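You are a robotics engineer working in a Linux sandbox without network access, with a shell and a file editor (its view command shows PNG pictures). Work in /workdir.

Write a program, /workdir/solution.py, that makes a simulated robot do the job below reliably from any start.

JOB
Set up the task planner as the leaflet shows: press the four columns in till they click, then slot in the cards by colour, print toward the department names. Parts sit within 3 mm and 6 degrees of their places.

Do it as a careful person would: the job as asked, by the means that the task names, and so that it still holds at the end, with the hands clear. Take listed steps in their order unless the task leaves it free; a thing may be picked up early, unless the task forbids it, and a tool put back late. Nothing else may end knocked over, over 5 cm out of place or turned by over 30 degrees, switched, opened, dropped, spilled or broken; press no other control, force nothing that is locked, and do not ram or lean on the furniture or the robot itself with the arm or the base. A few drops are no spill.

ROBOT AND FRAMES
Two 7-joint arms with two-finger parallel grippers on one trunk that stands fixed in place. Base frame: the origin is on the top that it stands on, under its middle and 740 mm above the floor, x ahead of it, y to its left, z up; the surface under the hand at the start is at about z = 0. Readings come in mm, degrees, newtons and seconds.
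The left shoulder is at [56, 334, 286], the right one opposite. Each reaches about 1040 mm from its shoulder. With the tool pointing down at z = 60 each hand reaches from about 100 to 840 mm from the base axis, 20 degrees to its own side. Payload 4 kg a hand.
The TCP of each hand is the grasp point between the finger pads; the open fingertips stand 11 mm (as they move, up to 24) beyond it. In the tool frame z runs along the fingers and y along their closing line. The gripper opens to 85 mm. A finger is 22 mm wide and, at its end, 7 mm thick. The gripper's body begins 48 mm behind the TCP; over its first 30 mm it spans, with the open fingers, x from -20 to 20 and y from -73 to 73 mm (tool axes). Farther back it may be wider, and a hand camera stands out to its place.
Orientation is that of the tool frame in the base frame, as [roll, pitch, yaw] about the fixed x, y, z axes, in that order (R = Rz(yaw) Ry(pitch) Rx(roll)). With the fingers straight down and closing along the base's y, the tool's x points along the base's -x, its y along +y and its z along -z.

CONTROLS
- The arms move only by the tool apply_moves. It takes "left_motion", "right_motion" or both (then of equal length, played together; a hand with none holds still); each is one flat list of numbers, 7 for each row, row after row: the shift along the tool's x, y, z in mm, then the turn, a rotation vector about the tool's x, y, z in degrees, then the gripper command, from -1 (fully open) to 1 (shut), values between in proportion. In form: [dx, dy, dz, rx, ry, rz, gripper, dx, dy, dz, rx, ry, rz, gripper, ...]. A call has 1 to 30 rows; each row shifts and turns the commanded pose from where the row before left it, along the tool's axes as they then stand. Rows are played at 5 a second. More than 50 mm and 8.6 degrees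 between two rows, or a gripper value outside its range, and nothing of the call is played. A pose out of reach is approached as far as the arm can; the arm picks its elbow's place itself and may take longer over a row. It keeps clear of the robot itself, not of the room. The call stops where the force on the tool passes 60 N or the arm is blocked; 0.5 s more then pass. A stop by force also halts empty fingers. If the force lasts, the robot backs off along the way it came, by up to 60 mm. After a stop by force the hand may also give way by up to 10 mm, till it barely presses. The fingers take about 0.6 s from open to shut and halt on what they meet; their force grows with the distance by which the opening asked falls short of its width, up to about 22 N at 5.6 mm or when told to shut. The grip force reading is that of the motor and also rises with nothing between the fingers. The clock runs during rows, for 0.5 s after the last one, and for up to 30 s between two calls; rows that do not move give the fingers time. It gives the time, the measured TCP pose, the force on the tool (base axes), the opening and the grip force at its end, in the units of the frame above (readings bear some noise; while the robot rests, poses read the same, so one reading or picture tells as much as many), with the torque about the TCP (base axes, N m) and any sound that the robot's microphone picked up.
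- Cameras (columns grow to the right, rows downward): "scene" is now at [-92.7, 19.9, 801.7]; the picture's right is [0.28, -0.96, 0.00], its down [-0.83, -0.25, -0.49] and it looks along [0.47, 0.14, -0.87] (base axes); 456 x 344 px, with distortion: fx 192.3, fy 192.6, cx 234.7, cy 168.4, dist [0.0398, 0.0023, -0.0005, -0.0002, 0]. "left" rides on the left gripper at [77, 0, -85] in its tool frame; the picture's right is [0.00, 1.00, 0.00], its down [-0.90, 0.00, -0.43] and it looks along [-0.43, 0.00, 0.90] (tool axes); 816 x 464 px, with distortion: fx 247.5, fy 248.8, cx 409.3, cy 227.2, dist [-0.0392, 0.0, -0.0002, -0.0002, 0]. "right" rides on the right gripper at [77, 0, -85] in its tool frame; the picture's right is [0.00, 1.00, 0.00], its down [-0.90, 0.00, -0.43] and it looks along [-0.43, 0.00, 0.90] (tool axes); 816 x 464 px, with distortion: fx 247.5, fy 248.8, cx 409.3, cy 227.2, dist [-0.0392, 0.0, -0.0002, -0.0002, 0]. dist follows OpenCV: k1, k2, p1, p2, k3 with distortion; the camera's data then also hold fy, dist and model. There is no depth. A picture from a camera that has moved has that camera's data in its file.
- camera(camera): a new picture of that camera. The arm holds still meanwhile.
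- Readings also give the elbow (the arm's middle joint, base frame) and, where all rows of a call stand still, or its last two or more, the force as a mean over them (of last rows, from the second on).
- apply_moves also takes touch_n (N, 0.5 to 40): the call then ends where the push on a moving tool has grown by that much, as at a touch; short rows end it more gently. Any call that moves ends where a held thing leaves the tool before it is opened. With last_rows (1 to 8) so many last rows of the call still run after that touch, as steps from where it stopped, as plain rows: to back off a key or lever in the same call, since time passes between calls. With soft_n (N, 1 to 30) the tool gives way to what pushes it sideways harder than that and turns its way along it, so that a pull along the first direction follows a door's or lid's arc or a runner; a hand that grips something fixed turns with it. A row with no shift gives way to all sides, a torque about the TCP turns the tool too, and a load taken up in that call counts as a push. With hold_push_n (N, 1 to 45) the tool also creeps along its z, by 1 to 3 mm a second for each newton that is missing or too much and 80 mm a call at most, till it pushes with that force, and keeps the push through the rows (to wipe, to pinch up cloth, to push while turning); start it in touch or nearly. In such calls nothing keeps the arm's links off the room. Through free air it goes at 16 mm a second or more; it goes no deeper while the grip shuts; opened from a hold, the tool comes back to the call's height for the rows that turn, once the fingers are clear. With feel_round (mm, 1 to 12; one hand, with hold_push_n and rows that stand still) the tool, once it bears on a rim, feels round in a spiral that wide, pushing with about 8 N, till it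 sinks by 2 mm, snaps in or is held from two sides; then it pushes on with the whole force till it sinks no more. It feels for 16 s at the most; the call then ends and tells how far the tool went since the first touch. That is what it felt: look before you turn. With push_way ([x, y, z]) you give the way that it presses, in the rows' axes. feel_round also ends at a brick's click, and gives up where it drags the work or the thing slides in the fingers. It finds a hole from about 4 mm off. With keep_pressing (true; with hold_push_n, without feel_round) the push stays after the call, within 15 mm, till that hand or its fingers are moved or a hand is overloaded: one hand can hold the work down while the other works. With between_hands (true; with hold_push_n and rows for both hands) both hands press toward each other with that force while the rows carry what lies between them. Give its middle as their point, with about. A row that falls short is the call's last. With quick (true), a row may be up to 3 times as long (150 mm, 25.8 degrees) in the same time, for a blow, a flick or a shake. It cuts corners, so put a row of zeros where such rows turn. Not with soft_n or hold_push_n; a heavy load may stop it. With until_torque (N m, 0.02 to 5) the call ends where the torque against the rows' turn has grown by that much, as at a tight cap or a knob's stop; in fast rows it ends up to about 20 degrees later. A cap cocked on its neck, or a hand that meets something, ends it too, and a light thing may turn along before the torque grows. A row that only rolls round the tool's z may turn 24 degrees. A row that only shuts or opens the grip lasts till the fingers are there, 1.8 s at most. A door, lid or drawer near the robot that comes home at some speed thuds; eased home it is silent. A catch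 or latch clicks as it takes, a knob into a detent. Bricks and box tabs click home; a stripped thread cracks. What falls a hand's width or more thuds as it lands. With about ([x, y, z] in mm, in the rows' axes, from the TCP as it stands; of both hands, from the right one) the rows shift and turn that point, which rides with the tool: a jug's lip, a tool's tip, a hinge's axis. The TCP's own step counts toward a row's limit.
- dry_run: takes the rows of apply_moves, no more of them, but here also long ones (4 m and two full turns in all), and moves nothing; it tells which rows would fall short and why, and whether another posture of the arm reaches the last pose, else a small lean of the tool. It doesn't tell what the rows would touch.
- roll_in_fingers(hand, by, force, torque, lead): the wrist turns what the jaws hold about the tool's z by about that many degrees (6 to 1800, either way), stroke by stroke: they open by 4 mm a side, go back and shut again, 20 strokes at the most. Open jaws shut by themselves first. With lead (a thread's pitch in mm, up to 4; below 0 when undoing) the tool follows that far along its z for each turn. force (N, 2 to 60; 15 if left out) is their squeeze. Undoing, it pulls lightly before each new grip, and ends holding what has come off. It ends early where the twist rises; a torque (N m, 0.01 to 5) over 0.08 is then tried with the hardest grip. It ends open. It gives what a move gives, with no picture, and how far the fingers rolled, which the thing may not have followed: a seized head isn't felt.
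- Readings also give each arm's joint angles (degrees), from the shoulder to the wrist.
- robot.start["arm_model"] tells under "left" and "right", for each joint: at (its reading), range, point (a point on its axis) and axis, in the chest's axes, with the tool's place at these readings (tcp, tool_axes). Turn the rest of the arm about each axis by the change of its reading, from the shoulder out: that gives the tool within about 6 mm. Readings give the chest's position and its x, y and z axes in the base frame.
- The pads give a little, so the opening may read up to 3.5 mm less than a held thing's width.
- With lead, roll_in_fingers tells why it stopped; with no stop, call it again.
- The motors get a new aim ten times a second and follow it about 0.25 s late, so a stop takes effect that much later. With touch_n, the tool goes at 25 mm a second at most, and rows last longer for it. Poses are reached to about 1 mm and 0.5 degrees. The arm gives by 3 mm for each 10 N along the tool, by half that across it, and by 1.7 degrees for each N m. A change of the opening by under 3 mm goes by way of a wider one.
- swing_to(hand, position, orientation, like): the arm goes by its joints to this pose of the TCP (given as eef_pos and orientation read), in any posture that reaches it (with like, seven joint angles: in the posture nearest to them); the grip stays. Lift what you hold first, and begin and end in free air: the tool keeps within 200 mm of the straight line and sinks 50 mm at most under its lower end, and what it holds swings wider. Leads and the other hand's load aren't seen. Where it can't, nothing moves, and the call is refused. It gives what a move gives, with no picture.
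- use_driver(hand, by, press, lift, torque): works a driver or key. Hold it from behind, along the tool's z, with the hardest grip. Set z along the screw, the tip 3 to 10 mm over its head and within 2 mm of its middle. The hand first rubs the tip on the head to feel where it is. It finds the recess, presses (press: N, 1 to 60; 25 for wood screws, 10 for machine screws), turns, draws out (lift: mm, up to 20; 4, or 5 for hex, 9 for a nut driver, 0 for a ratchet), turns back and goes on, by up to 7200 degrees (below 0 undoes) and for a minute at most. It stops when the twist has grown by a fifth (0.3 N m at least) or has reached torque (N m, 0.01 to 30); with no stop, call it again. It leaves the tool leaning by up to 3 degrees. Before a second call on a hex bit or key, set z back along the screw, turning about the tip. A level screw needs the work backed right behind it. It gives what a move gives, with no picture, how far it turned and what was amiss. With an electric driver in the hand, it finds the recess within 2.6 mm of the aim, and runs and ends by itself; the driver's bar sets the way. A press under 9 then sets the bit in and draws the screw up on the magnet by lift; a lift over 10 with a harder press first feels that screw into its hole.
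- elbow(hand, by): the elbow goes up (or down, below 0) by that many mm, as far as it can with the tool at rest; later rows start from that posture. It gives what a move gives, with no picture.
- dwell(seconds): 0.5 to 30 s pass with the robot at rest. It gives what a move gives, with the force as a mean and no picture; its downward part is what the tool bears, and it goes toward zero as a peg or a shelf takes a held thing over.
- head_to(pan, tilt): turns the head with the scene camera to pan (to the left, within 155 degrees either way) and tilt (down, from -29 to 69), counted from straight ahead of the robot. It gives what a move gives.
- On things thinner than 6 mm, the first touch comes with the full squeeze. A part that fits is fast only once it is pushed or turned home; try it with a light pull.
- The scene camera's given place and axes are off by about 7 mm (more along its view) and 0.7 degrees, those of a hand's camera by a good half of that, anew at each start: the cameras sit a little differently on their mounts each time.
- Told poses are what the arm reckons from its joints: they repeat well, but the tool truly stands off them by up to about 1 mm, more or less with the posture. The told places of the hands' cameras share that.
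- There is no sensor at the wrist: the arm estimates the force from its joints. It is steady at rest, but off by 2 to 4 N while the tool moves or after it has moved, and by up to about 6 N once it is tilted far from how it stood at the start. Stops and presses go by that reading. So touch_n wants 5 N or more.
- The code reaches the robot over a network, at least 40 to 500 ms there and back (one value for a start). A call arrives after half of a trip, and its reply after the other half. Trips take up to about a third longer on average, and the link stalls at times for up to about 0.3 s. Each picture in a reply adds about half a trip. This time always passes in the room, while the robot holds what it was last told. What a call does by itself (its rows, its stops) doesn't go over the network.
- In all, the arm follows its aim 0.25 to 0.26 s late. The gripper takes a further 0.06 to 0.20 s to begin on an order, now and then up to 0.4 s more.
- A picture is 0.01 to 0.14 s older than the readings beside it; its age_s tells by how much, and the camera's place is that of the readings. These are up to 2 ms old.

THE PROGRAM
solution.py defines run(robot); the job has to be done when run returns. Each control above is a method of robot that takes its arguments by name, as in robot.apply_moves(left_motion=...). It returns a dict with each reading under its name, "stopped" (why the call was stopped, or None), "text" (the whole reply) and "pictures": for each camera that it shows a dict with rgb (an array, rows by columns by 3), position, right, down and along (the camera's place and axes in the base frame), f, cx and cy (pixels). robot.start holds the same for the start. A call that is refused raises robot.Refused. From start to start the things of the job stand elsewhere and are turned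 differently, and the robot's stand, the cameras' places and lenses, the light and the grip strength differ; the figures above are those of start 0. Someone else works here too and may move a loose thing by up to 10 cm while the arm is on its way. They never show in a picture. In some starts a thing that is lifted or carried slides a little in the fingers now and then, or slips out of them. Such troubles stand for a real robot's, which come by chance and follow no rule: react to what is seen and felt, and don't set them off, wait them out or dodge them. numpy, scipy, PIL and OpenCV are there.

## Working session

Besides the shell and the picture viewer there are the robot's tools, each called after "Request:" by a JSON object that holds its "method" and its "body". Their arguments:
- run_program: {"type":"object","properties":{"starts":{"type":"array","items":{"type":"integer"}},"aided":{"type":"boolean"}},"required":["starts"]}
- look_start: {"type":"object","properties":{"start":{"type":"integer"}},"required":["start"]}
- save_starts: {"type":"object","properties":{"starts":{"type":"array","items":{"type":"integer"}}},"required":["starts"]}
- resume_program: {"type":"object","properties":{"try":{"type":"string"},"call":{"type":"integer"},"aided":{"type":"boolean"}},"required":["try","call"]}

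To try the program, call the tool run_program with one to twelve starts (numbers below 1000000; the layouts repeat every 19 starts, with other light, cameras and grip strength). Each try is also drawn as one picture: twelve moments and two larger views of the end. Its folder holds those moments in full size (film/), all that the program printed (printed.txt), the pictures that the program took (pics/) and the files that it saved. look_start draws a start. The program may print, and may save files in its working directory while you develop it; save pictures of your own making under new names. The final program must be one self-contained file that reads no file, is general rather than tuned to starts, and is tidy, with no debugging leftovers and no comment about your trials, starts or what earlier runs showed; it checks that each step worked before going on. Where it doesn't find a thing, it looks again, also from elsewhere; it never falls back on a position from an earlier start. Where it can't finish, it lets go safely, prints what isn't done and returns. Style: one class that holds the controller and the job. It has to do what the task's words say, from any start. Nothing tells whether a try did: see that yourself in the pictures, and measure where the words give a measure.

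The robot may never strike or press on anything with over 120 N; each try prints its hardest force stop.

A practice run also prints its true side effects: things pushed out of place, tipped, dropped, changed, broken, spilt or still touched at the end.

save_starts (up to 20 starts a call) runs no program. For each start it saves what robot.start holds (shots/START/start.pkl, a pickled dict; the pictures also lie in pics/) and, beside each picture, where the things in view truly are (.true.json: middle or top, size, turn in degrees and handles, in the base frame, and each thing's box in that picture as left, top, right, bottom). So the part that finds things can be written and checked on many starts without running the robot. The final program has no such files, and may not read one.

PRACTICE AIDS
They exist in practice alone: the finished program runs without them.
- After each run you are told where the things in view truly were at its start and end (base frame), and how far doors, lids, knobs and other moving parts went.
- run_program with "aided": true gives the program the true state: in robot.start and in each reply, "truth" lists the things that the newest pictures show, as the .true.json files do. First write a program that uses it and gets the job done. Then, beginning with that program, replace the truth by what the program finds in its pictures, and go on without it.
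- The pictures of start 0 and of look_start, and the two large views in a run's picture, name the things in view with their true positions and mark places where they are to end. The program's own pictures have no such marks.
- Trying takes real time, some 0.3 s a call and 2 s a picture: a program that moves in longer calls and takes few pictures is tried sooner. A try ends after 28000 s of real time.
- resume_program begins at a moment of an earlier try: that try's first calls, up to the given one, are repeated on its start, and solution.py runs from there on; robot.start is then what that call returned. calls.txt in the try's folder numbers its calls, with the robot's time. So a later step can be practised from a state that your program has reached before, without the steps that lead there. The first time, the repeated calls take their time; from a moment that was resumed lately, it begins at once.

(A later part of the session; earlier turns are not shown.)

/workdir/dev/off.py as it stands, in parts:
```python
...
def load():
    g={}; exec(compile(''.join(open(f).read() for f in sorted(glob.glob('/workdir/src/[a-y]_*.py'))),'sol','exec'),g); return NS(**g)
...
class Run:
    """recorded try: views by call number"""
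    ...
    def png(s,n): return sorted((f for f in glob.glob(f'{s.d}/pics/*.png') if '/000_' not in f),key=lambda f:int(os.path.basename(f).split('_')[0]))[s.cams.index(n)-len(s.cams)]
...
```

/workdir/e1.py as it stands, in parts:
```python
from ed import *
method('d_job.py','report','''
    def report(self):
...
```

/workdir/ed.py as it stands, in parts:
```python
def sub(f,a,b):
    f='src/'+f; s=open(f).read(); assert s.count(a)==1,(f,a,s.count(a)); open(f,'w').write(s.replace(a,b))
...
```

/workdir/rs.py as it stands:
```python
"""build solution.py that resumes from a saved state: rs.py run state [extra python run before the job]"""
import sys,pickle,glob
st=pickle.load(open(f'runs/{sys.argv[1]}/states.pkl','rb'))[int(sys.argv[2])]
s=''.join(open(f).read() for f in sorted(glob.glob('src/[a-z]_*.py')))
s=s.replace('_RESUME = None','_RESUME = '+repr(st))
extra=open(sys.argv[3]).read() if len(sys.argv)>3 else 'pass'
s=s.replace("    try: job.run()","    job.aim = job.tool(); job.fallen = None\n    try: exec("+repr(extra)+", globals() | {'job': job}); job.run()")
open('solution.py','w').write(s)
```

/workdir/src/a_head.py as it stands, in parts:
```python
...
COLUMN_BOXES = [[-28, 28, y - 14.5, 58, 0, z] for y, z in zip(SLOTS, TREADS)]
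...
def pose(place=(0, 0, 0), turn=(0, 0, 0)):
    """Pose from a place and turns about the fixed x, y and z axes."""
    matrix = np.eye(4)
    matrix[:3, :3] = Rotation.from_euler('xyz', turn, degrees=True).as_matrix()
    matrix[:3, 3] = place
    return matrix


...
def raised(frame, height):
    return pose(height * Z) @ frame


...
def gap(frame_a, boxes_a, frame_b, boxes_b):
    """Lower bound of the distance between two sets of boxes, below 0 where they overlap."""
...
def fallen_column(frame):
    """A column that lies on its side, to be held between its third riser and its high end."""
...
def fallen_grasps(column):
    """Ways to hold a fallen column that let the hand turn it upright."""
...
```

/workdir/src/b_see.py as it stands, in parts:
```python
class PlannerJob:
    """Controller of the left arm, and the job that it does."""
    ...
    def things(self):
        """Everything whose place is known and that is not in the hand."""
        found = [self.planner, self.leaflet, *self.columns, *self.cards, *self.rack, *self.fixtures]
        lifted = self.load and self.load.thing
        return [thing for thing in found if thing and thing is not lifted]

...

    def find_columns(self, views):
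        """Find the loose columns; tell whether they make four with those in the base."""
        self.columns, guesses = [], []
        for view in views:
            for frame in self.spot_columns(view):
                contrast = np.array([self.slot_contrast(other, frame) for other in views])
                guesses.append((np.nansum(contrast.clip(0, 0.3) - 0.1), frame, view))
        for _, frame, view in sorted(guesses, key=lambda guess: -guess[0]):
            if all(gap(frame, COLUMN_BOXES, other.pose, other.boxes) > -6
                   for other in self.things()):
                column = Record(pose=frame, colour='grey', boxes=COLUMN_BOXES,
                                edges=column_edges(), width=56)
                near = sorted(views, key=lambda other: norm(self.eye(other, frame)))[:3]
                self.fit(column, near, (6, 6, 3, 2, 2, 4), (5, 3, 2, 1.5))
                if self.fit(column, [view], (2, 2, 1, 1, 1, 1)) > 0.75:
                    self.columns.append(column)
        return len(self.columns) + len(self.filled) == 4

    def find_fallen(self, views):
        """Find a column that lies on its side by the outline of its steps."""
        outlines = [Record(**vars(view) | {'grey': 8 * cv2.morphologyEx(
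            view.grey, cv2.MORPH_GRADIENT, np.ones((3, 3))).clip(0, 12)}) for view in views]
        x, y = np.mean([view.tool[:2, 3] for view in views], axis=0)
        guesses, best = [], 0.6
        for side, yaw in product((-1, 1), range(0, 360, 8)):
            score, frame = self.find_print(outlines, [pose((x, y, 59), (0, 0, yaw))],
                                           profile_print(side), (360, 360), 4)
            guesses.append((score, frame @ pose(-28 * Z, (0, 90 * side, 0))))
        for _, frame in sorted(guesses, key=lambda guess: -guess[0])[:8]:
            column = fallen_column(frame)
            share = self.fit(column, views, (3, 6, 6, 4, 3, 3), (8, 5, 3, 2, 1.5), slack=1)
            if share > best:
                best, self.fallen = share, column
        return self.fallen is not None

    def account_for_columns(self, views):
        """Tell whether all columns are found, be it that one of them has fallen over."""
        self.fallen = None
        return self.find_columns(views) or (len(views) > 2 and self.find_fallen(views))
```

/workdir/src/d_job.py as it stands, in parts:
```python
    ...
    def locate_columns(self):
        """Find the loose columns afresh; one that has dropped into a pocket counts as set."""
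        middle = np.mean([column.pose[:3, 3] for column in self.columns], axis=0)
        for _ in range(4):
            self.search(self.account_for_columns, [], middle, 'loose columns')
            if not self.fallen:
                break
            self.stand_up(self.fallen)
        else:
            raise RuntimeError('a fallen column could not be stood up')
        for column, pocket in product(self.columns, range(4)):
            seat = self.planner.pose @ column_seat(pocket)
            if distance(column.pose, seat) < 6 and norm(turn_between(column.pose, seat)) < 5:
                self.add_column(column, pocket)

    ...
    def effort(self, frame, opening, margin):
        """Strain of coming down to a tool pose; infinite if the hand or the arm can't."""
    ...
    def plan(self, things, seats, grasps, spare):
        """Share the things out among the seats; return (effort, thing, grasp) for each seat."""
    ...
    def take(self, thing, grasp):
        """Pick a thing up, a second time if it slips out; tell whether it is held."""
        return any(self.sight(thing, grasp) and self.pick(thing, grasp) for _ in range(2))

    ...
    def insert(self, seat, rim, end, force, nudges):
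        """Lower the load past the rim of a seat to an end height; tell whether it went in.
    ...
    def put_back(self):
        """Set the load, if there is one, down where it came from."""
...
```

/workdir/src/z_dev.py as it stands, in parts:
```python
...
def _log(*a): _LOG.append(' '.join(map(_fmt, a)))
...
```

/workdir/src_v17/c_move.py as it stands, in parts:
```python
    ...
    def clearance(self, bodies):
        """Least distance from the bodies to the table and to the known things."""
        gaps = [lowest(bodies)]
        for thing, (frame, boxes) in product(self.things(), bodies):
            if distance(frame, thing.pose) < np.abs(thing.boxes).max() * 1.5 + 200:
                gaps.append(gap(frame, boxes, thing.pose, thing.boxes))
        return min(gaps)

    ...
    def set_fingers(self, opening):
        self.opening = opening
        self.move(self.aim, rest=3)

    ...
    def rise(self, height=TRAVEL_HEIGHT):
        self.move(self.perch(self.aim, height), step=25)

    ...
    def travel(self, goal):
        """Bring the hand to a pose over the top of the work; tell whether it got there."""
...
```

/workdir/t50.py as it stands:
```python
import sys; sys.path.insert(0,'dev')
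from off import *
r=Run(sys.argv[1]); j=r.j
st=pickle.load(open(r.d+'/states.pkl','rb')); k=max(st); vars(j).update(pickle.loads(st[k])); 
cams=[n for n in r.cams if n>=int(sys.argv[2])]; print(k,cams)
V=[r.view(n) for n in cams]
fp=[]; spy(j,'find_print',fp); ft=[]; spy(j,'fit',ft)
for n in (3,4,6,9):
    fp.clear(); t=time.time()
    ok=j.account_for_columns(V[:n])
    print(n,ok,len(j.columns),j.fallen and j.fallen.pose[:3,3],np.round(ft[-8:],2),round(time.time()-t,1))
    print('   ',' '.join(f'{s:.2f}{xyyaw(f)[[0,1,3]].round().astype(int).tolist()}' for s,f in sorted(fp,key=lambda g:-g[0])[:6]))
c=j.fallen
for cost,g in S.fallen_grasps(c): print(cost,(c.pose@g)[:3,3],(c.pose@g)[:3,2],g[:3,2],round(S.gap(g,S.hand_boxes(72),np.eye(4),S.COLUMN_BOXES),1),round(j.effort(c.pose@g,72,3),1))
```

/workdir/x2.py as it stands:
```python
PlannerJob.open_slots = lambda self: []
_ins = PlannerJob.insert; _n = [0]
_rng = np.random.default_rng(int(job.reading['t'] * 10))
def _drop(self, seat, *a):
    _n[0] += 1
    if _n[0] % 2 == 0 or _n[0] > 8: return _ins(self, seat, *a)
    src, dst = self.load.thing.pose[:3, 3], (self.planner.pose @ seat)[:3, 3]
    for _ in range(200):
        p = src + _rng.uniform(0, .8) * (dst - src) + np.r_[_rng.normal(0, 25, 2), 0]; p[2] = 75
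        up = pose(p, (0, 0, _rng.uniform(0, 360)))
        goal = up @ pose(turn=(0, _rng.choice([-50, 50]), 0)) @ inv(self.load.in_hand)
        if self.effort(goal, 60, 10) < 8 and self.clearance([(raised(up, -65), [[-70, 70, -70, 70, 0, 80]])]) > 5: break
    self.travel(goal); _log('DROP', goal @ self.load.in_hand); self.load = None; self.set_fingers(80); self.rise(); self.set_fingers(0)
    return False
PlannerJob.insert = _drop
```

Request:
{"method": "resume_program", "body": {"try": "017_start24", "call": 51}}

```text
start 24: the program ran to its end; ended at 314 s after 65 calls; force stops 0; side effects: none; picture: runs/021_start24/film.png
truly, at the start (base frame, mm): planner base middle [348.0, 168.0, 8.0], turned -96.0 degrees; red planner card middle [251.0, -118.0, 36.0], turned -84.0 degrees; yellow planner card middle [193.0, -194.0, 36.0], turned -84.0 degrees; blue planner card middle [310.0, -42.0, 36.0], turned -84.0 degrees; green planner card middle [225.0, -191.0, 36.0], turned -84.0 degrees; red planner card middle [179.0, -55.0, 36.0], turned -84.0 degrees; red planner card middle [284.0, -115.0, 36.0], turned -84.0 degrees; green planner card middle [324.0, -181.0, 36.0], turned -84.0 degrees; yellow planner card middle [212.0, -52.0, 36.0], turned -84.0 degrees; yellow planner card middle [258.0, -188.0, 36.0], turned -84.0 degrees; blue planner card middle [186.0, -125.0, 36.0], turned -84.0 degrees; green planner card middle [317.0, -112.0, 36.0], turned -84.0 degrees; green planner card middle [244.0, -48.0, 36.0], turned -84.0 degrees; blue planner card middle [291.0, -184.0, 36.0], turned -84.0 degrees; yellow planner card middle [219.0, -121.0, 36.0], turned -84.0 degrees; red planner card middle [277.0, -45.0, 36.0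], turned -84.0 degrees
truly, at the end (base frame, mm): planner base middle [348.0, 168.0, 8.0], turned -96.0 degrees; red planner card middle [251.0, -118.0, 36.0], turned -84.0 degrees; yellow planner card middle [193.0, -194.0, 36.0], turned -84.0 degrees; blue planner card middle [310.0, -42.0, 36.0], turned -84.0 degrees; green planner card middle [225.0, -191.0, 36.0], turned -84.0 degrees; red planner card middle [179.0, -55.0, 36.0], turned -84.0 degrees; red planner card middle [284.0, -115.0, 36.0], turned -84.0 degrees; green planner card middle [324.0, -181.0, 36.0], turned -84.0 degrees; yellow planner card middle [212.0, -52.0, 36.0], turned -84.0 degrees; yellow planner card middle [258.0, -188.0, 36.0], turned -84.0 degrees; blue planner card middle [186.0, -125.0, 36.0], turned -84.0 degrees; green planner card middle [317.0, -112.0, 36.0], turned -84.0 degrees; green planner card middle [244.0, -48.0, 36.0], turned -84.0 degrees; blue planner card middle [291.0, -184.0, 36.0], turned -84.0 degrees; yellow planner card middle [219.0, -121.0, 36.0], turned -84.0 degrees; red planner card middle [277.0, -45.0, 36.0], turned -84.0 degrees
Stopped: a fallen column could not be stood up
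Not done: no column in pocket 1; no column in pocket 2; no column in pocket 3; no column in pocket 4; no cards slotted in
real 159 cpu 28 MB 156 sim 314.3 calls 65 {'locate_': 2}
```

```bash
cd /workdir; grep -v '^   fit' runs/021_start24/log.txt | grep -v '^#.* \(apply\|swing\)' | cut -c1-200 | head -50
```

```text
STATE 0
column 3 [ 178.   322.5    4.4   -3.3    0.1 -175.7] [   0.    39.1   71.9 -180.   -35.   -90. ]
#5 camera 
#7 camera 
< sight True
< pick True
DROP [182.4 183.9  75.   -0.   50.    3. ]
> put_back
> locate_planner
#22 camera 
< find_base True
> locate_columns
#25 camera 
< find_columns False [372.3 502.3   5.6  -0.4   0.4 -89.8] [372.8 408.2   5.7  -0.1   0.5 -89.8]
#28 camera 
< find_columns False [372.8 502.    6.5   0.1   0.3 -89.9] [166.2 486.1   7.6  -3.7   3.2 131.9] [373.  407.9   6.2   0.2   0.1 -89.9]
#31 camera 
< find_columns False [372.7 502.1   6.5   0.1   0.4 -89.9] [373.1 408.2   6.5   0.3   0.4 -89.8] [166.8 486.3   6.9  -4.3   3.4 131.9]
< find_fallen True [ 355.5  148.4   34.  -144.1  -88.5 -131.5]
> stand_up
#34 camera 
< find_columns False [372.4 502.2   6.   -0.2   0.3 -90. ] [372.2 408.3   5.7  -0.5   0.5 -89.8]
#37 camera 
< find_columns False [372.7 502.1   6.7   0.2   0.3 -90.1] [166.2 486.3   7.4  -3.8   3.1 131.7] [372.6 408.    6.3  -0.1   0.  -90. ]
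#40 camera 
< find_columns False [373.  502.5   6.7   0.2   0.4 -89.7] [372.7 408.3   6.5   0.1   0.4 -89.8] [166.8 486.5   6.7  -4.5   3.3 131.8]
< find_fallen False None
#43 camera 
< find_columns False [373.3 502.2   6.6   0.3   0.1 -89.9] [372.7 408.    6.2  -0.1   0.1 -90. ] [166.6 486.5   6.5  -4.4   3.3 131.8]
< find_fallen True [ 355.2  147.8   33.3 -157.8  -88.7 -118.4]
> stand_up
#46 camera 
< find_columns False [372.9 407.9   5.1  -0.3   0.2 -90. ] [373.  502.4   5.1  -0.    0.3 -89.9]
#49 camera 
< find_columns False [373.4 502.1   6.2   0.5   0.2 -90. ] [166.5 486.6   6.6  -4.5   3.1 131.9] [373.3 407.8   6.1   0.2  -0.  -90.1]
#52 camera 
< find_columns False [373.4 502.1   6.2   0.5   0.2 -90. ] [373.3 408.3   6.4   0.3   0.3 -89.9] [166.9 486.3   6.7  -4.6   3.5 132. ]
< find_fallen True [ 352.1  141.3   27.  -101.4  -89.5 -174.7]
> stand_up
#55 camera 
< find_columns False [372.7 408.3   6.2  -0.    0.5 -89.9] [372.6 502.3   5.4  -0.1   0.4 -89.9]
#58 camera 
< find_columns False [373.  502.1   6.4   0.4   0.4 -90. ] [166.3 486.4   6.8  -4.4   3.2 132. ] [372.8 408.    6.4   0.1   0.2 -90. ]
#61 camera 
< find_columns False [373.  502.    6.4   0.3   0.3 -90. ] [373.  408.3   6.7   0.3   0.4 -89.9] [166.7 486.2   6.8  -4.5   3.5 132.1]
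< find_fallen False None
#64 camera 
< find_columns False [372.9 502.1   6.2   0.3   0.3 -90. ] [372.9 407.9   6.4   0.1   0.1 -90. ] [166.6 486.4   6.5  -4.6   3.4 132. ]
< find_fallen True [ 355.4  147.8   33.4 -171.6  -88.8 -104.9]
> stand_up
```

```bash
cd /workdir; grep -B1 -A8 DROP runs/021_start24/log.txt | cut -c1-170; python3 - <<'E'
import sys; sys.path.insert(0,'dev')
from off import *
import glob,os
fs=sorted(glob.glob('runs/021_start24/pics/*.png'),key=lambda f:int(os.path.basename(f).split('_')[0])); print(len(fs),fs[:6])
r=Run('021_start24'); ims=[]
for n in (22,25,31,43):
    im=cv2.imread(r.png(n))[::-1,::-1]; ims.append((255*(im/255)**.7).astype(np.uint8))
cv2.imwrite('o.png',np.vstack([np.hstack(ims[i:i+2]) for i in range(0,len(ims),2)]))
E
```

```text
#16 apply 6  t 163.70 [233.9 226.  121.3] F [-2.2 -0.4 -2.3] o 55.90   
DROP [182.4 183.9  75.   -0.   50.    3. ]
#17 apply 4  t 165.30 [233.9 226.  121.3] F [-2.2 -0.1 -0.8] o 80.50   
#18 apply 3  t 166.50 [234.1 226.1 182.5] F [-1.  -0.2 -1.2] o 80.50   
#19 apply 4  t 168.50 [233.3 226.  183.1] F [-0.2 -1.  -1. ] o 0.00   
> put_back
> locate_planner
#20 swing 0  t 175.70 [356.7 166.8 258.4] F [ 1.   0.9 -0.9] o 0.00 J [ 21   8  -8 108   1  65 -30]  
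#21 apply 2  t 176.70 [356.7 166.8 258.2] F [ 1.   1.1 -0.8] o 0.00   
#22 camera 
18 ['runs/021_start24/pics/068_left.png', 'runs/021_start24/pics/074_left.png', 'runs/021_start24/pics/076_left.png', 'runs/021_start24/pics/095_left.png', 'runs/021_start24/pics/098_left.png', 'runs/021_start24/pics/102_left.png']
```

View /workdir/o.png

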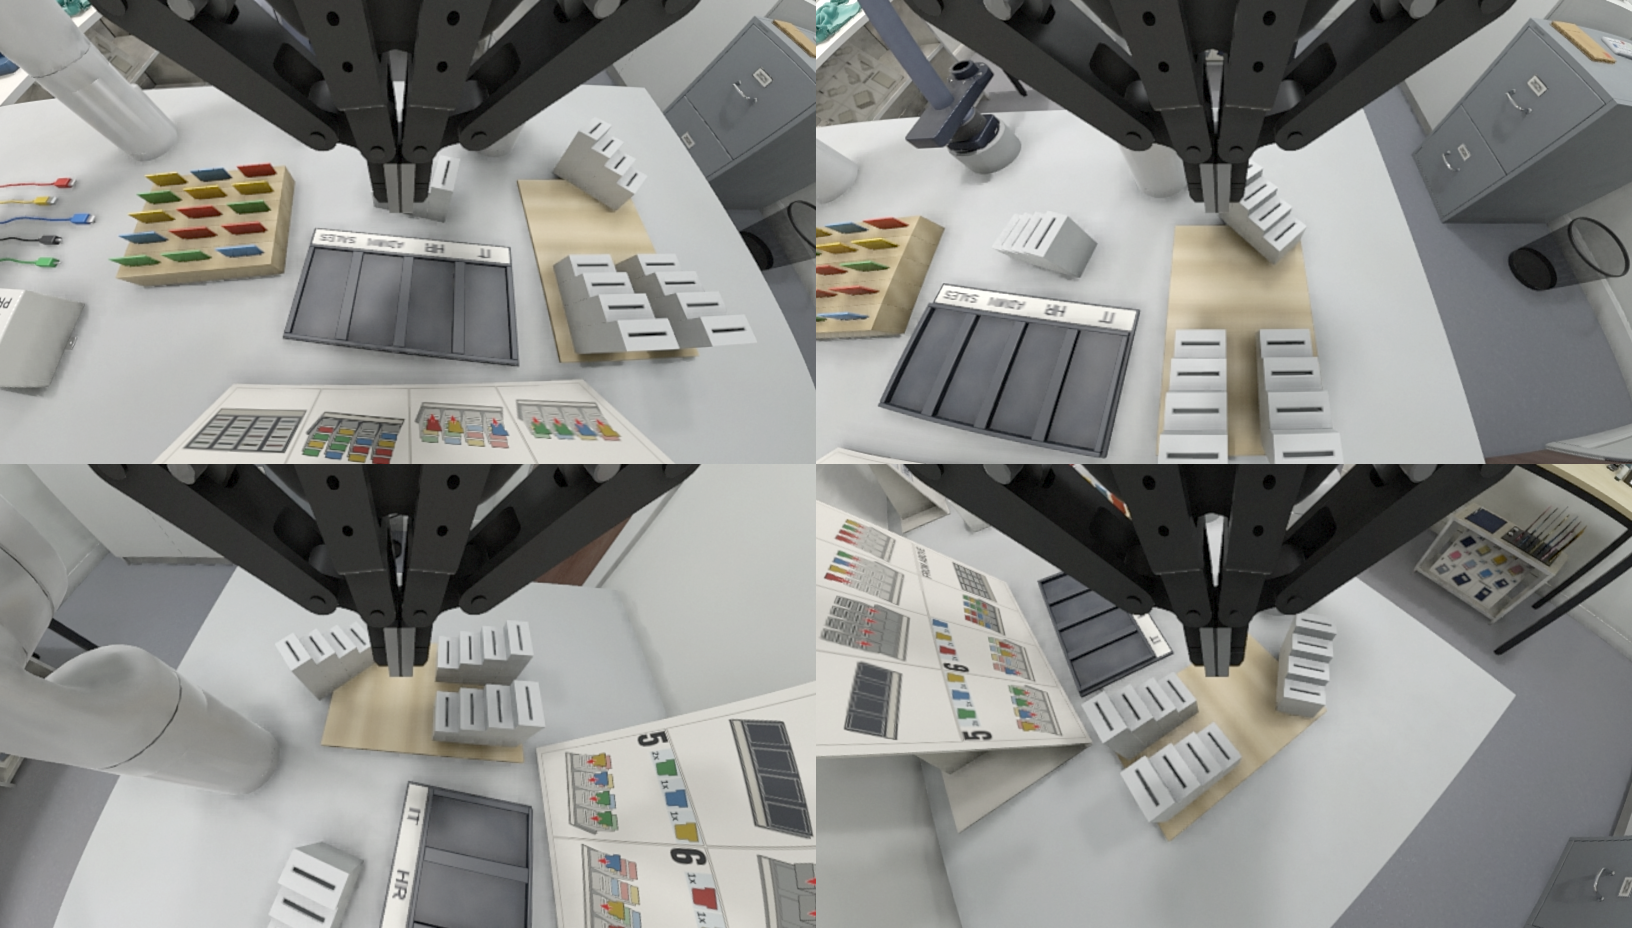

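```bash
cd /workdir; python3 - <<'E'
from ed import *
sub('b_see.py','''            if all(gap(frame, COLUMN_BOXES, other.pose, other.boxes) > -6
                   for other in self.things()):
''','''            if self.has_room(frame):
''')
sub('b_see.py','''    def find_columns(self, views):
''','''    def has_room(self, frame):
        """Tell whether a column could be at a pose, given the things that are known."""
        return all(gap(raised(frame, 10), COLUMN_BOXES, other.pose, other.boxes) > -6
                   for other in self.things())

    def find_columns(self, views):
''')
sub('b_see.py','guesses, best = [], 0.6','guesses, best = [], 0.7')
sub('b_see.py','''        for _, frame in sorted(guesses, key=lambda guess: -guess[0])[:8]:
            column = fallen_column(frame)
''','''        guesses.sort(key=lambda guess: -guess[0])
        for frame in [frame for _, frame in guesses if self.has_room(raised(frame, -10))][:8]:
            column = fallen_column(frame)
''')
sub('b_see.py','''        return self.find_columns(views) or (len(views) > 2 and self.find_fallen(views))
''','''        return self.find_columns(views) or (
            len(views) > 3 and len(self.columns + self.filled) == 3 and self.find_fallen(views))
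''')
sub('b_see.py','return len(self.columns) + len(self.filled) == 4','return len(self.columns + self.filled) == 4')
sub('d_job.py','''        middle = np.mean([column.pose[:3, 3] for column in self.columns], axis=0)
        for _ in range(4):
''','''        middle = np.mean([column.pose[:3, 3] for column in self.columns], axis=0)
        middle += (self.planner.pose[:3, 3] - middle) / 3
        for _ in range(4):
''')
E
sed -i 's/\[-50, 50\]/[-68, 68]/; s/p\[2\] = 75/p[2] = 70/' x2.py; python3 t50.py 017_start16 126 | head -9;  python3 rs.py 017_start24 51 x2.py; python3 -c "import solution"
```

```text
105 [126, 129, 132, 135, 138, 141, 144, 147, 150, 153, 156, 159, 162, 165]
3 False 1 None [0.98 0.98] 0.2
    
4 True 1 [427.6  302.78  34.63] [0.81 0.14 0.22 0.2  0.82 0.29 0.27 0.34] 2.6
    0.56[426, 306, 104] 0.46[62, 615, -112] 0.45[1, 566, 0] 0.45[75, 672, 88] 0.45[432, 309, 112] 0.45[428, 363, 80]
6 True 1 [427.52 302.95  35.24] [0.84 0.84 0.29 0.09 0.1  0.3  0.31 0.25] 4.0
    0.63[427, 305, 104] 0.49[431, 309, 112] 0.46[428, 361, 80] 0.45[301, 183, 176] 0.43[109, 644, -88] 0.43[300, 188, -176]
9 True 1 [427.55 302.99  35.27] [0.84 0.84 0.33 0.16 0.09 0.16 0.24 0.32] 5.8
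    0.64[426, 305, 104] 0.51[431, 308, 112] 0.49[427, 363, 80] 0.44[49, 684, 88] 0.42[236, 163, -120] 0.42[477, 756, 96]
```

Request:
{"method": "resume_program", "body": {"try": "017_start24", "call": 51}}

```text
start 24: the program ran to its end; ended at 345 s after 68 calls; force stops 0; side effects: none; picture: runs/022_start24/film.png
truly, at the start (base frame, mm): planner base middle [348.0, 168.0, 8.0], turned -96.0 degrees; red planner card middle [251.0, -118.0, 36.0], turned -84.0 degrees; yellow planner card middle [193.0, -194.0, 36.0], turned -84.0 degrees; blue planner card middle [310.0, -42.0, 36.0], turned -84.0 degrees; green planner card middle [225.0, -191.0, 36.0], turned -84.0 degrees; red planner card middle [179.0, -55.0, 36.0], turned -84.0 degrees; red planner card middle [284.0, -115.0, 36.0], turned -84.0 degrees; green planner card middle [324.0, -181.0, 36.0], turned -84.0 degrees; yellow planner card middle [212.0, -52.0, 36.0], turned -84.0 degrees; yellow planner card middle [258.0, -188.0, 36.0], turned -84.0 degrees; blue planner card middle [186.0, -125.0, 36.0], turned -84.0 degrees; green planner card middle [317.0, -112.0, 36.0], turned -84.0 degrees; green planner card middle [244.0, -48.0, 36.0], turned -84.0 degrees; blue planner card middle [291.0, -184.0, 36.0], turned -84.0 degrees; yellow planner card middle [219.0, -121.0, 36.0], turned -84.0 degrees; red planner card middle [277.0, -45.0, 36.0], turned -84.0 degrees
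truly, at the end (base frame, mm): planner base middle [348.0, 168.0, 8.0], turned -96.0 degrees; red planner card middle [251.0, -118.0, 36.0], turned -84.0 degrees; yellow planner card middle [193.0, -194.0, 36.0], turned -84.0 degrees; blue planner card middle [310.0, -42.0, 36.0], turned -84.0 degrees; green planner card middle [225.0, -191.0, 36.0], turned -84.0 degrees; red planner card middle [179.0, -55.0, 36.0], turned -84.0 degrees; red planner card middle [284.0, -115.0, 36.0], turned -84.0 degrees; green planner card middle [324.0, -181.0, 36.0], turned -84.0 degrees; yellow planner card middle [212.0, -52.0, 36.0], turned -84.0 degrees; yellow planner card middle [258.0, -188.0, 36.0], turned -84.0 degrees; blue planner card middle [186.0, -125.0, 36.0], turned -84.0 degrees; green planner card middle [317.0, -112.0, 36.0], turned -84.0 degrees; green planner card middle [244.0, -48.0, 36.0], turned -84.0 degrees; blue planner card middle [291.0, -184.0, 36.0], turned -84.0 degrees; yellow planner card middle [219.0, -121.0, 36.0], turned -84.0 degrees; red planner card middle [277.0, -45.0, 36.0], turned -84.0 degrees
Stopped: loose columns not found
Not done: no column in pocket 1; no column in pocket 2; no column in pocket 3; no column in pocket 4; no cards slotted in
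real 227 cpu 79 MB 232 sim 344.9 calls 68 {'thud': 1, 'locate_': 2, 'REFUSED': 1}
```

```bash
cd /workdir; grep -v '^   fit' runs/022_start24/log.txt | grep -v '^#.* \(apply\|swing\)' | cut -c1-100 | head -32; grep -A9 'camera' runs/022_start24/log.txt | grep -c fit;  cat > t51.py <<'E'
import sys; sys.path.insert(0,'dev')
from off import *
r=Run(sys.argv[1]); ims=[]
for n in map(int,sys.argv[2:]):
    im=cv2.imread(r.png(n))[::-1,::-1]; im=(255*(im/255)**.7).astype(np.uint8); cv2.putText(im,str(n),(10,30),0,1,(0,0,255),2); ims.append(im)
while len(ims)%2: ims.append(ims[0]*0)
cv2.imwrite('o.png',cv2.resize(np.vstack([np.hstack(ims[i:i+2]) for i in range(0,len(ims),2)]),None,fx=.75,fy=.75,interpolation=cv2.INTER_AREA))
E
python3 t51.py 022_start24 $(grep camera runs/022_start24/log.txt | sed -n '3,6p' | tr -d '#' | cut -d' ' -f1)
```

```text
STATE 0
column 3 [ 178.   322.5    4.4   -3.3    0.1 -175.7] [   0.    39.1   71.9 -180.   -35.   -90. ]
#5 camera 
#7 camera 
< sight True
< pick True
DROP [ 244.8  226.3   70.     0.    68.  -167. ]
> put_back
> locate_planner
#25 camera 
< find_base True
> locate_columns
#28 camera 
< find_columns False [372.8 408.    5.9   0.2   0.1 -90.1] [372.2 503.1   4.8  -0.4   0.6 -89.6]
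#31 camera 
< find_columns False [373.1 407.3   6.8   0.6  -0.3 -90.4] [372.7 502.1   6.3   0.1   0.4 -90. ]
#34 camera 
< find_columns False [373.1 408.    6.6   0.5   0.2 -90.1] [372.7 502.1   6.3   0.1   0.4 -90. ]
#37 camera 
< find_columns False [373.  407.7   6.4   0.4  -0.1 -90.2] [372.7 502.2   6.1   0.1   0.4 -90. ] [16
< find_fallen False None
#40 camera 
< find_columns False [372.7 502.2   6.1   0.1   0.4 -90. ] [373.  407.7   6.4   0.4  -0.1 -90.2] [16
< find_fallen False None
#43 camera 
< find_columns False [373.  407.7   6.4   0.4  -0.1 -90.2] [373.2 501.8   6.5   0.2   0.1 -89.9] [16
< find_fallen False None
#46 camera 
< find_columns False [373.2 501.9   6.5   0.2   0.1 -89.9] [373.  407.7   6.4   0.4  -0.1 -90.2] [16
< find_fallen False None
#49 camera 
< find_columns False [373.2 501.9   6.5   0.2   0.1 -89.9] [373.  407.7   6.4   0.4  -0.1 -90.2] [16
103
```

View /workdir/o.png

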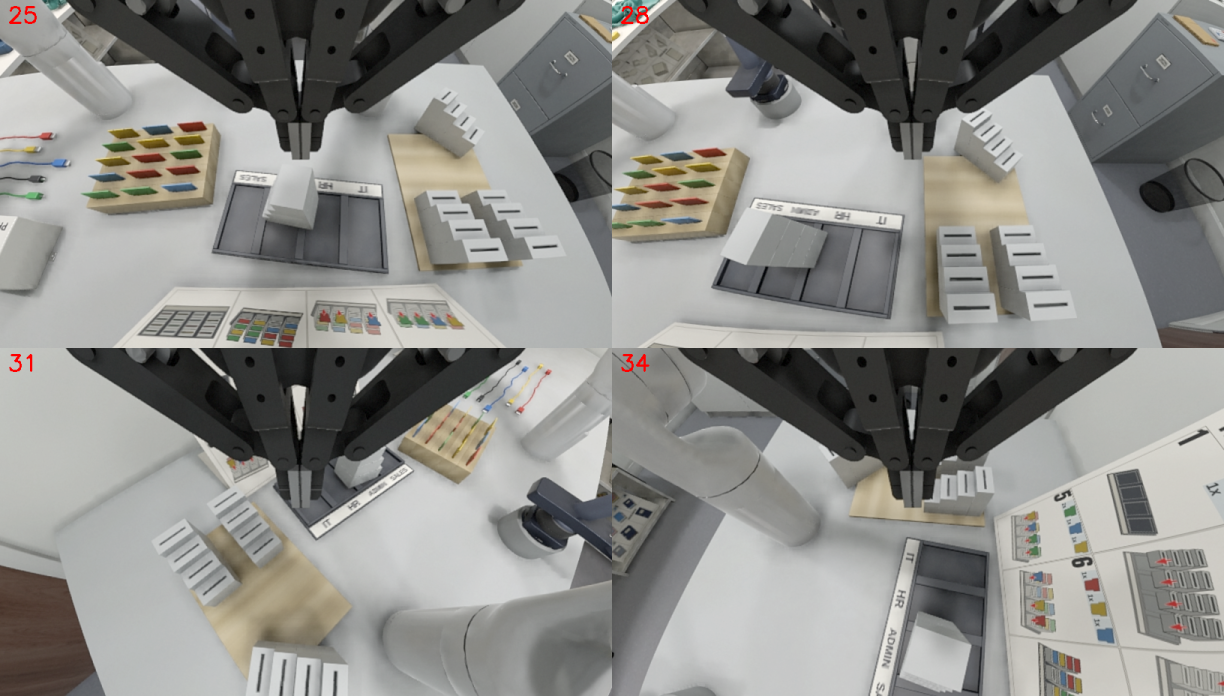

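```bash
cd /workdir; cat > x2.py <<'E'
PlannerJob.open_slots = lambda self: []
_ins = PlannerJob.insert; _n = [0]
_rng = np.random.default_rng(int(job.reading['t'] * 10))
def _drop(self, seat, *a):
    _n[0] += 1
    if _n[0] % 2 == 0 or _n[0] > 8: return _ins(self, seat, *a)
    src, dst = self.load.thing.pose[:3, 3], (self.planner.pose @ seat)[:3, 3]
    self.rise()
    for _ in range(1500):
        p = src + _rng.uniform(0, .8) * (dst - src) + np.r_[_rng.normal(0, 45, 2), 0]; p[2] = 70
        up = pose(p, (0, 0, _rng.uniform(0, 360)))
        goal = up @ pose(turn=(0, _rng.choice([-65, 65]), 0)) @ inv(self.load.in_hand)
        if self.clearance([(raised(up, -62), [[-70, 70, -65, 65, 0, 80]])]) > 3 and self.effort(goal, 60, 10) < 15 and self.travel(goal): break
    else:
        _log('NO DROP'); _n[0] += 1; return _ins(self, seat, *a)
    _log('DROP', goal @ self.load.in_hand); self.load = None; self.set_fingers(80); self.rise(); self.set_fingers(0)
    return False
PlannerJob.insert = _drop
E
python3 rs.py 017_start33 53 x2.py; python3 -c "import solution"
```

```text
(no output)
```

Request:
{"method": "resume_program", "body": {"try": "017_start33", "call": 53}}

```text
start 33: the program ran to its end; ended at 603 s after 245 calls; force stops 0; side effects: none; picture: runs/023_start33/film.png
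truly, at the start (base frame, mm): planner base middle [359.0, 123.0, 8.0], turned -82.0 degrees; red planner card middle [298.0, -189.0, 36.0], turned -87.0 degrees; yellow planner card middle [236.0, -263.0, 36.0], turned -87.0 degrees; blue planner card middle [361.0, -116.0, 36.0], turned -87.0 degrees; green planner card middle [269.0, -261.0, 36.0], turned -87.0 degrees; red planner card middle [229.0, -123.0, 36.0], turned -87.0 degrees; red planner card middle [331.0, -188.0, 36.0], turned -87.0 degrees; green planner card middle [368.0, -256.0, 36.0], turned -87.0 degrees; yellow planner card middle [262.0, -121.0, 36.0], turned -87.0 degrees; yellow planner card middle [302.0, -259.0, 36.0], turned -87.0 degrees; blue planner card middle [232.0, -193.0, 36.0], turned -87.0 degrees; green planner card middle [364.0, -186.0, 36.0], turned -87.0 degrees; green planner card middle [295.0, -120.0, 36.0], turned -87.0 degrees; blue planner card middle [335.0, -258.0, 36.0], turned -87.0 degrees; yellow planner card middle [265.0, -191.0, 36.0], turned -87.0 degrees; red planner card middle [328.0, -118.0, 36.0], turned -87.0 degrees
truly, at the end (base frame, mm): planner base middle [359.0, 123.0, 8.0], turned -82.0 degrees; red planner card middle [298.0, -189.0, 36.0], turned -87.0 degrees; yellow planner card middle [236.0, -263.0, 36.0], turned -87.0 degrees; blue planner card middle [361.0, -116.0, 36.0], turned -87.0 degrees; green planner card middle [269.0, -261.0, 36.0], turned -87.0 degrees; red planner card middle [229.0, -123.0, 36.0], turned -87.0 degrees; red planner card middle [331.0, -188.0, 36.0], turned -87.0 degrees; green planner card middle [368.0, -256.0, 36.0], turned -87.0 degrees; yellow planner card middle [262.0, -121.0, 36.0], turned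 -87.0 degrees; yellow planner card middle [302.0, -259.0, 36.0], turned -87.0 degrees; blue planner card middle [232.0, -193.0, 36.0], turned -87.0 degrees; green planner card middle [364.0, -186.0, 36.0], turned -87.0 degrees; green planner card middle [295.0, -120.0, 36.0], turned -87.0 degrees; blue planner card middle [335.0, -258.0, 36.0], turned -87.0 degrees; yellow planner card middle [265.0, -191.0, 36.0], turned -87.0 degrees; red planner card middle [328.0, -118.0, 36.0], turned -87.0 degrees
Not done: no cards slotted in
real 371 cpu 27 MB 148 sim 603.2 calls 245 {'snap': 4, 'short': 4, 'locate_': 8, 'press_at': 4, 'REFUSED': 3}
```

```bash
cd /workdir; grep -E 'DROP|^< (find_fallen|sight|pick|insert)|^> (stand|put)|REFUSED|STOP.*(left|force)|HEARD|find_columns True' runs/023_start33/log.txt | cut -c1-210
```

```text
< sight True
< pick True
DROP [404.6 384.2  70.    0.  -65.   86.1]
> put_back
< find_columns True [400.7 381.    6.5   0.1   0.2  89. ] [227.1 470.8   6.3   0.5  -0.2 116.1] [441.  518.2   5.3   2.6   6.2 111. ] [239.9 329.2   6.4   0.5  -0.   91.3]
< sight True
< pick True
#49 apply 20 14 t 225.00 [380.1  91.1  70.9] F [-1.6  0.1  1.1] o 56.00  HEARD snap STOP stopped in row 18 (left hand): the force on the tool changed by as much as was asked; the commanded pose now l
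< insert True
< sight True
< pick True
DROP [208.  348.1  70.    0.   65.  -75.6]
> put_back
< find_columns True [400.9 381.    6.2   0.   -0.   89. ] [441.5 518.1   5.    2.4   6.2 110.9] [214.2 339.4   5.3  -0.   -0.3 -84.4]
< sight True
< pick True
#99 apply 20 14 t 328.00 [377.1 235.2  77.4] F [-1.3 -0.6  2.1] o 56.00  HEARD snap STOP stopped in row 18 (left hand): the force on the tool changed by as much as was asked; the commanded pose now l
< insert True
< sight True
< pick True
#117 swing_to REFUSED it found no way there; nothing moved
#118 swing_to REFUSED it found no way there; nothing moved
#119 swing_to REFUSED it found no way there; nothing moved
DROP [334.8 376.4  70.    0.  -65.  -44.3]
> put_back
< find_columns True [441.7 519.3   3.5   2.1   6.1 110.6] [358.2 381.    5.6  -0.4   0.3 -40.7]
< sight True
< pick True
#158 apply 20 14 t 436.60 [375.8 163.   71.8] F [-1.5 -0.1  0.9] o 56.00  HEARD snap STOP stopped in row 18 (left hand): the force on the tool changed by as much as was asked; the commanded pose now l
< insert True
< sight True
< pick True
DROP [392.2 421.   70.   -0.  -65.  -48.7]
> put_back
< find_columns True [404.2 430.2   5.2  -0.5  -0.  -42. ]
< sight True
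< pick True
#209 apply 20 14 t 540.40 [396.5  20.6  72.5] F [-1.  -0.4  1.4] o 56.00  HEARD snap STOP stopped in row 19 (left hand): the force on the tool changed by as much as was asked; the commanded pose now l
< insert True
#219 apply 20 10 t 560.70 [388.8  92.4 100.6] F [-1.8 -0.8  1.4] o 0.00   STOP stopped in row 19 (left hand): the force on the tool changed by as much as was asked; the commanded pose now l
#227 apply 19 10 t 573.70 [368.5 234.8 100.7] F [-1.2 -0.5  1.2] o 0.00   STOP stopped in row 18 (left hand): the force on the tool changed by as much as was asked; the commanded pose now l
#235 apply 20 10 t 586.40 [378.2 163.  100.6] F [-1.1 -0.7  1.8] o 0.00   STOP stopped in row 19 (left hand): the force on the tool changed by as much as was asked; the commanded pose now l
#243 apply 19 10 t 600.00 [399.2  21.2 100.7] F [-0.4  0.2  2.8] o 0.00   STOP stopped in row 19 (left hand): the force on the tool changed by as much as was asked; the commanded pose now l
> put_back
```

```bash
cd /workdir; cat > x3.py <<'E'
PlannerJob.open_slots = lambda self: []
_set = PlannerJob.set_column
_rng = np.random.default_rng(int(job.reading['t'] * 10))
def _lay(self):
    for c in list(self.columns) * 2:
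        self.columns = [o for o in self.columns if o is not c]
        side = _rng.choice([-1, 1]); thing = fallen_column(c.pose); spots = []
        while len(spots) < 8:
            p = c.pose[:3, 3] + _rng.uniform(0, .8) * (self.planner.pose[:3, 3] - c.pose[:3, 3]) + np.r_[_rng.normal(0, 45, 2), 0]; p[2] = 36
            s = pose(p, (0, 90 * side, _rng.uniform(0, 360)))
            if self.clearance([(s, COLUMN_BOXES)]) > 7.5 and p[0] > 130: spots.append(s)
        done = False
        for s, (_, t, g) in zip(spots, self.plan([thing], inv(self.planner.pose) @ np.array(spots), fallen_grasps(Record(pose=spots[0])), 8)):
            if t and self.take(thing, g): thing.pose = s; self.put_back(); _log('DROP', s); done = True
        self.columns.append(c)
        if done: break
    self.rise(); self.set_fingers(0); self.locate_columns(); _set(self)
PlannerJob.set_column = _lay
E
python3 rs.py 017_start33 53 x3.py; python3 -c "import solution"
```

```text
(no output)
```

Request:
{"method": "resume_program", "body": {"try": "017_start33", "call": 53}}

```text
start 33: the program ran to its end; ended at 806 s after 283 calls; force stops 0; side effects: none; picture: runs/024_start33/film.png
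truly, at the start (base frame, mm): planner base middle [359.0, 123.0, 8.0], turned -82.0 degrees; red planner card middle [298.0, -189.0, 36.0], turned -87.0 degrees; yellow planner card middle [236.0, -263.0, 36.0], turned -87.0 degrees; blue planner card middle [361.0, -116.0, 36.0], turned -87.0 degrees; green planner card middle [269.0, -261.0, 36.0], turned -87.0 degrees; red planner card middle [229.0, -123.0, 36.0], turned -87.0 degrees; red planner card middle [331.0, -188.0, 36.0], turned -87.0 degrees; green planner card middle [368.0, -256.0, 36.0], turned -87.0 degrees; yellow planner card middle [262.0, -121.0, 36.0], turned -87.0 degrees; yellow planner card middle [302.0, -259.0, 36.0], turned -87.0 degrees; blue planner card middle [232.0, -193.0, 36.0], turned -87.0 degrees; green planner card middle [364.0, -186.0, 36.0], turned -87.0 degrees; green planner card middle [295.0, -120.0, 36.0], turned -87.0 degrees; blue planner card middle [335.0, -258.0, 36.0], turned -87.0 degrees; yellow planner card middle [265.0, -191.0, 36.0], turned -87.0 degrees; red planner card middle [328.0, -118.0, 36.0], turned -87.0 degrees
truly, at the end (base frame, mm): planner base middle [359.0, 123.0, 8.0], turned -82.0 degrees; red planner card middle [298.0, -189.0, 36.0], turned -87.0 degrees; yellow planner card middle [236.0, -263.0, 36.0], turned -87.0 degrees; blue planner card middle [361.0, -116.0, 36.0], turned -87.0 degrees; green planner card middle [269.0, -261.0, 36.0], turned -87.0 degrees; red planner card middle [229.0, -123.0, 36.0], turned -87.0 degrees; red planner card middle [331.0, -188.0, 36.0], turned -87.0 degrees; green planner card middle [368.0, -256.0, 36.0], turned -87.0 degrees; yellow planner card middle [262.0, -121.0, 36.0], turned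 -87.0 degrees; yellow planner card middle [302.0, -259.0, 36.0], turned -87.0 degrees; blue planner card middle [232.0, -193.0, 36.0], turned -87.0 degrees; green planner card middle [364.0, -186.0, 36.0], turned -87.0 degrees; green planner card middle [295.0, -120.0, 36.0], turned -87.0 degrees; blue planner card middle [335.0, -258.0, 36.0], turned -87.0 degrees; yellow planner card middle [265.0, -191.0, 36.0], turned -87.0 degrees; red planner card middle [328.0, -118.0, 36.0], turned -87.0 degrees
<string>:14: UserWarning: Gimbal lock detected. Setting third angle to zero since it is not possible to uniquely determine all angles.
Stopped: a fallen column could not be stood up
Not done: no column in pocket 3; no column in pocket 4; no cards slotted in
real 561 cpu 61 MB 162 sim 805.6 calls 283 {'snap': 2, 'sight False': 2, 'short': 2, 'locate_': 3, 'REFUSED': 2}
```

```bash
cd /workdir; grep -E 'DROP|^< (find_fallen|sight|pick|insert)|^> (stand|put)|REFUSED|STOP|HEARD|find_columns True' runs/024_start33/log.txt | sed 's/STOP stopped.*hand): /STOP /' | cut -c1-150
```

```text
< sight True
< pick True
> put_back
#17 apply 28 6 t 158.30 [437.9 329.4  52.9] F [-1.  -0.8  2.2] o 58.10   STOP the force on the tool changed by as much as was asked; the commanded pos
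DROP [433.2 413.2  36.  106.3  90.    0. ]
< find_fallen True [433.4 412.2  35.2 119.5  89.4  13. ]
> stand_up
< sight True
< pick True
> put_back
#51 apply 28 6 t 240.10 [439.2 448.6  86.2] F [-2.7  1.   1.2] o 58.10   STOP the force on the tool changed by as much as was asked; the commanded pos
< find_columns True [239.6 329.1   6.9   0.8   0.   91.4] [422.4 418.5   6.5   0.1  -0.1 -59.8] [441.  517.6   5.4   2.6   6.4 111.1] [227.8 470.    6
< sight True
< pick True
#79 apply 20 14 t 300.80 [369.9 234.9  79.7] F [-0.3 -0.8  1. ] o 56.00  HEARD snap STOP the force on the tool changed by as much as was asked; the co
< insert True
< sight True
< pick True
> put_back
#98 swing_to REFUSED it found no way there; nothing moved
#106 apply 28 6 t 358.10 [236.6 308.9  53.2] F [-1.3  1.1  2.8] o 58.10   STOP the force on the tool changed by as much as was asked; the commanded po
DROP [ 167.9  262.    36.  -125.8  -90.     0. ]
< find_fallen False None
< find_fallen True [ 167.   259.6   30.2   -2.6  -82.6 -121.2]
> stand_up
< sight False
< sight False
< find_fallen True [144.4 196.4  30.7 161.1 -89.3  82.8]
> stand_up
< sight True
< pick True
> put_back
#167 swing_to REFUSED it found no way there; nothing moved
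#174 apply 28 6 t 527.70 [176.2 256.7  89.3] F [-1.4  1.   0. ] o 58.10   STOP the force on the tool changed by as much as was asked; the commanded po
< find_columns True [227.8 470.6   6.4  -0.1  -0.2 116. ] [162.7 226.9   0.9   0.1   0.7   0.8] [440.8 518.4   5.2   2.6   6.  111. ]
< sight True
< pick True
#207 apply 20 14 t 599.60 [370.8 162.5  77.2] F [ 0.7 -0.4  0.1] o 56.00  HEARD snap STOP the force on the tool changed by as much as was asked; the c
< insert True
< sight True
< pick True
> put_back
#229 apply 28 6 t 646.20 [511.  468.6  56.6] F [-1.7 -0.7  2. ] o 58.10   STOP the force on the tool changed by as much as was asked; the commanded po
DROP [437.3 499.   36.   43.5  90.    0. ]
< find_fallen True [ 438.4  501.2   36.2 -136.7   86.2  179.9]
> stand_up
< find_fallen True [ 438.2  501.3   36.1 -141.    85.9  175.4]
> stand_up
< find_fallen True [ 438.3  501.4   36.5 -142.7   85.8  173.6]
> stand_up
< find_fallen True [ 438.2  501.4   36.3 -143.7   85.5  172.7]
> stand_up
> put_back
```

```bash
cd /workdir; sed -n '/^#106 /,/^#160 /p' runs/024_start33/log.txt | grep -v '^   fit.* 0\.[0-4]' | grep -v 'find_columns' | awk '!/fit grey 0.9/' | cut -c1-150 | head -70;  python3 t51.py 024_start33 $(sed -n '/^#106 /,/^#160 /p' runs/024_start33/log.txt | grep camera | tr -d '#' | cut -d' ' -f1 | sed -n '1p;5p;6p;7p;8p;9p')
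```

```text
#106 apply 28 6 t 358.10 [236.6 308.9  53.2] F [-1.3  1.1  2.8] o 58.10   STOP stopped in row 25 (left hand): the force on the tool changed by as much
> release
#107 apply 4  t 359.90 [236.6 308.9  53.2] F [-1.3  1.1  1.7] o 66.50   
#108 apply 4  t 361.40 [236.7 309.   83.1] F [-2.6  0.9  0.4] o 66.50   
DROP [ 167.9  262.    36.  -125.8  -90.     0. ]
#109 apply 3  t 362.60 [236.3 309.3 157.2] F [-1.6  0.3  0.8] o 66.50   
#110 apply 4  t 364.80 [236.5 309.2 157. ] F [-1.8  0.6  1. ] o 0.00   
> locate_columns
#111 apply 1  t 365.60 [237.2 309.5 159.5] F [-2.4  0.6  1. ] o 0.00   
#112 swing 0  t 367.80 [322.  334.9 258.5] F [0.5 0.  1.8] o 0.00 J [-12  -3 -10 119   0  64   2]  
#113 apply 2  t 368.90 [321.8 335.1 258. ] F [0.8 0.1 1.5] o 0.00   
#114 camera 
#115 swing 0  t 376.70 [285.1 372.4 257.6] F [-0.7 -0.1  1. ] o 0.00 J [ -25   -8  -12  123   -2   64 -124]  
#116 apply 2  t 377.70 [285.1 372.4 257.6] F [-0.6  0.   1.2] o 0.00   
#117 camera 
   fit grey 0.62 [-5.4  4.9  3.4  3.1  2.6 -0.7]
   fit grey 0.71 [-0.9 -0.3 -0.5 -0.1  0.9 -0.5]
   fit grey 0.65 [-9.6  5.9  3.4  3.   4.3 -1.5]
   fit grey 0.80 [-1.7 -0.5 -0.7 -0.1  1.1 -0.3]
#118 swing 0  t 389.10 [332.8 254.4 258. ] F [-0.4  1.4  0.6] o 0.00 J [ -1   1 -16 116   0  64  70]  
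#119 apply 2  t 390.10 [332.9 254.5 258.1] F [-0.6  1.4  0.2] o 0.00   
#120 camera 
   fit grey 0.62 [-5.4  4.9  3.4  3.1  2.6 -0.7]
   fit grey 0.71 [-0.9 -0.3 -0.5 -0.1  0.9 -0.5]
   fit grey 0.65 [-9.6  5.9  3.4  3.   4.3 -1.5]
   fit grey 0.80 [-1.7 -0.5 -0.7 -0.1  1.1 -0.3]
#121 swing 0  t 397.60 [386.4 414.  258.2] F [-1.8 -0.2 -0.4] o 0.00 J [-21   8  -7 108   1  65 -39]  
#122 apply 2  t 398.60 [386.4 413.9 258.2] F [-1.7  0.1 -0.3] o 0.00   
#123 camera 
   fit grey 0.61 [-8.8  1.7  2.7  1.6  6.2 -2.9]
< find_fallen False None
#124 swing 0  t 412.60 [203.5 313.5 296.9] F [-1.1  0.3  1.3] o 0.00 J [ 68 -32  30 126  15  83 126]  
#125 apply 2  t 413.60 [203.5 313.5 296.9] F [-1.2  0.1  1.4] o 0.00   
#126 camera 
   fit grey 0.61 [-8.8  1.7  2.7  1.6  6.2 -2.9]
   fit grey 0.82 [-0.8 -2.1  2.4 -3.9  7.4 -0.2]
< find_fallen True [ 167.   259.6   30.2   -2.6  -82.6 -121.2]
> stand_up
#127 apply 1  t 419.20 [203.5 313.5 296.9] F [-1.   0.1  1.4] o 0.00   
#128 apply 4  t 421.20 [203.5 313.5 296.8] F [-1.2  0.1  1.5] o 74.90   
#129 swing 0  t 425.20 [331.5 337.  341. ] F [-0.8  1.   2. ] o 74.90 J [  1  -5   2 105   0  80 124]  
#130 swing 0  t 429.10 [232.7 307.  153.7] F [-1.6  0.9  0.2] o 74.90 J [-70  40 -64 128   7  59 123]  
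#131 apply 2  t 430.10 [232.8 307.1 147.9] F [-2.3  0.9  0.8] o 74.90   
#132 camera 
#133 apply 4  t 431.90 [233.4 308.2 104.8] F [-1.3  0.8  1.5] o 74.90   
#134 camera 
   fit grey 0.53 [-2.6  1.6 -1.3  1.8 -0.6 -0.6]
< sight False
#135 apply 2  t 433.30 [234.  307.6 153.9] F [-0.8  0.5  1.3] o 74.90   
#136 apply 4  t 434.70 [234.  307.6 153.5] F [-1.5  0.3  0.9] o 74.90   
#137 apply 2  t 435.70 [232.5 308.6 141.8] F [-2.3  1.1  1. ] o 74.90   
#138 camera 
< sight False
#139 apply 1  t 436.90 [232.2 308.5 153.9] F [-2.3  0.8  0.3] o 74.90   
#140 swing 0  t 440.80 [261.9 512.7 341.3] F [-0.4 -1.8  1.1] o 74.90 J [-44  -5  -1 105   0  80  64]  
#141 swing 0  t 444.70 [321.6 334.7 258. ] F [-1.7  0.   0.9] o 74.90 J [-18  -2 -16 118  -1  64   2]  
#142 apply 2  t 445.70 [321.8 334.9 258.1] F [-1.6  0.1  0.9] o 74.90   
#143 camera 
#144 swing 0  t 453.50 [285.1 372.3 257.9] F [-1.4 -0.9  1.6] o 74.90 J [ -26   -7  -13  123   -2   64 -124]  
#145 apply 2  t 454.50 [285.1 372.3 257.8] F [-1.3 -1.   1.6] o 74.90   
#146 camera 
   fit grey 0.69 [-8.   4.1  2.1  2.8  5.5 -2.8]
   fit grey 0.89 [-0.6 -0.5 -0.8 -0.2  0.7 -0. ]
#147 swing 0  t 465.60 [332.8 254.3 258.3] F [-1.7 -1.5  1.3] o 74.90 J [ -1   0 -16 116   0  64  70]  
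#148 apply 2  t 466.70 [332.8 254.4 258.3] F [-1.8 -1.6  1.5] o 74.90   
#149 camera 
   fit grey 0.68 [-8.   4.1  2.1  2.8  5.5 -2.8]
   fit grey 0.89 [-0.5 -0.5 -0.8 -0.2  0.6 -0. ]
#150 swing 0  t 473.90 [386.4 414.4 258.2] F [-2.1 -1.6  0.9] o 74.90 J [-21   8  -8 108   1  65 -39]  
#151 apply 2  t 474.90 [386.5 414.2 258.3] F [-2.  -1.9  1.1] o 74.90   
```

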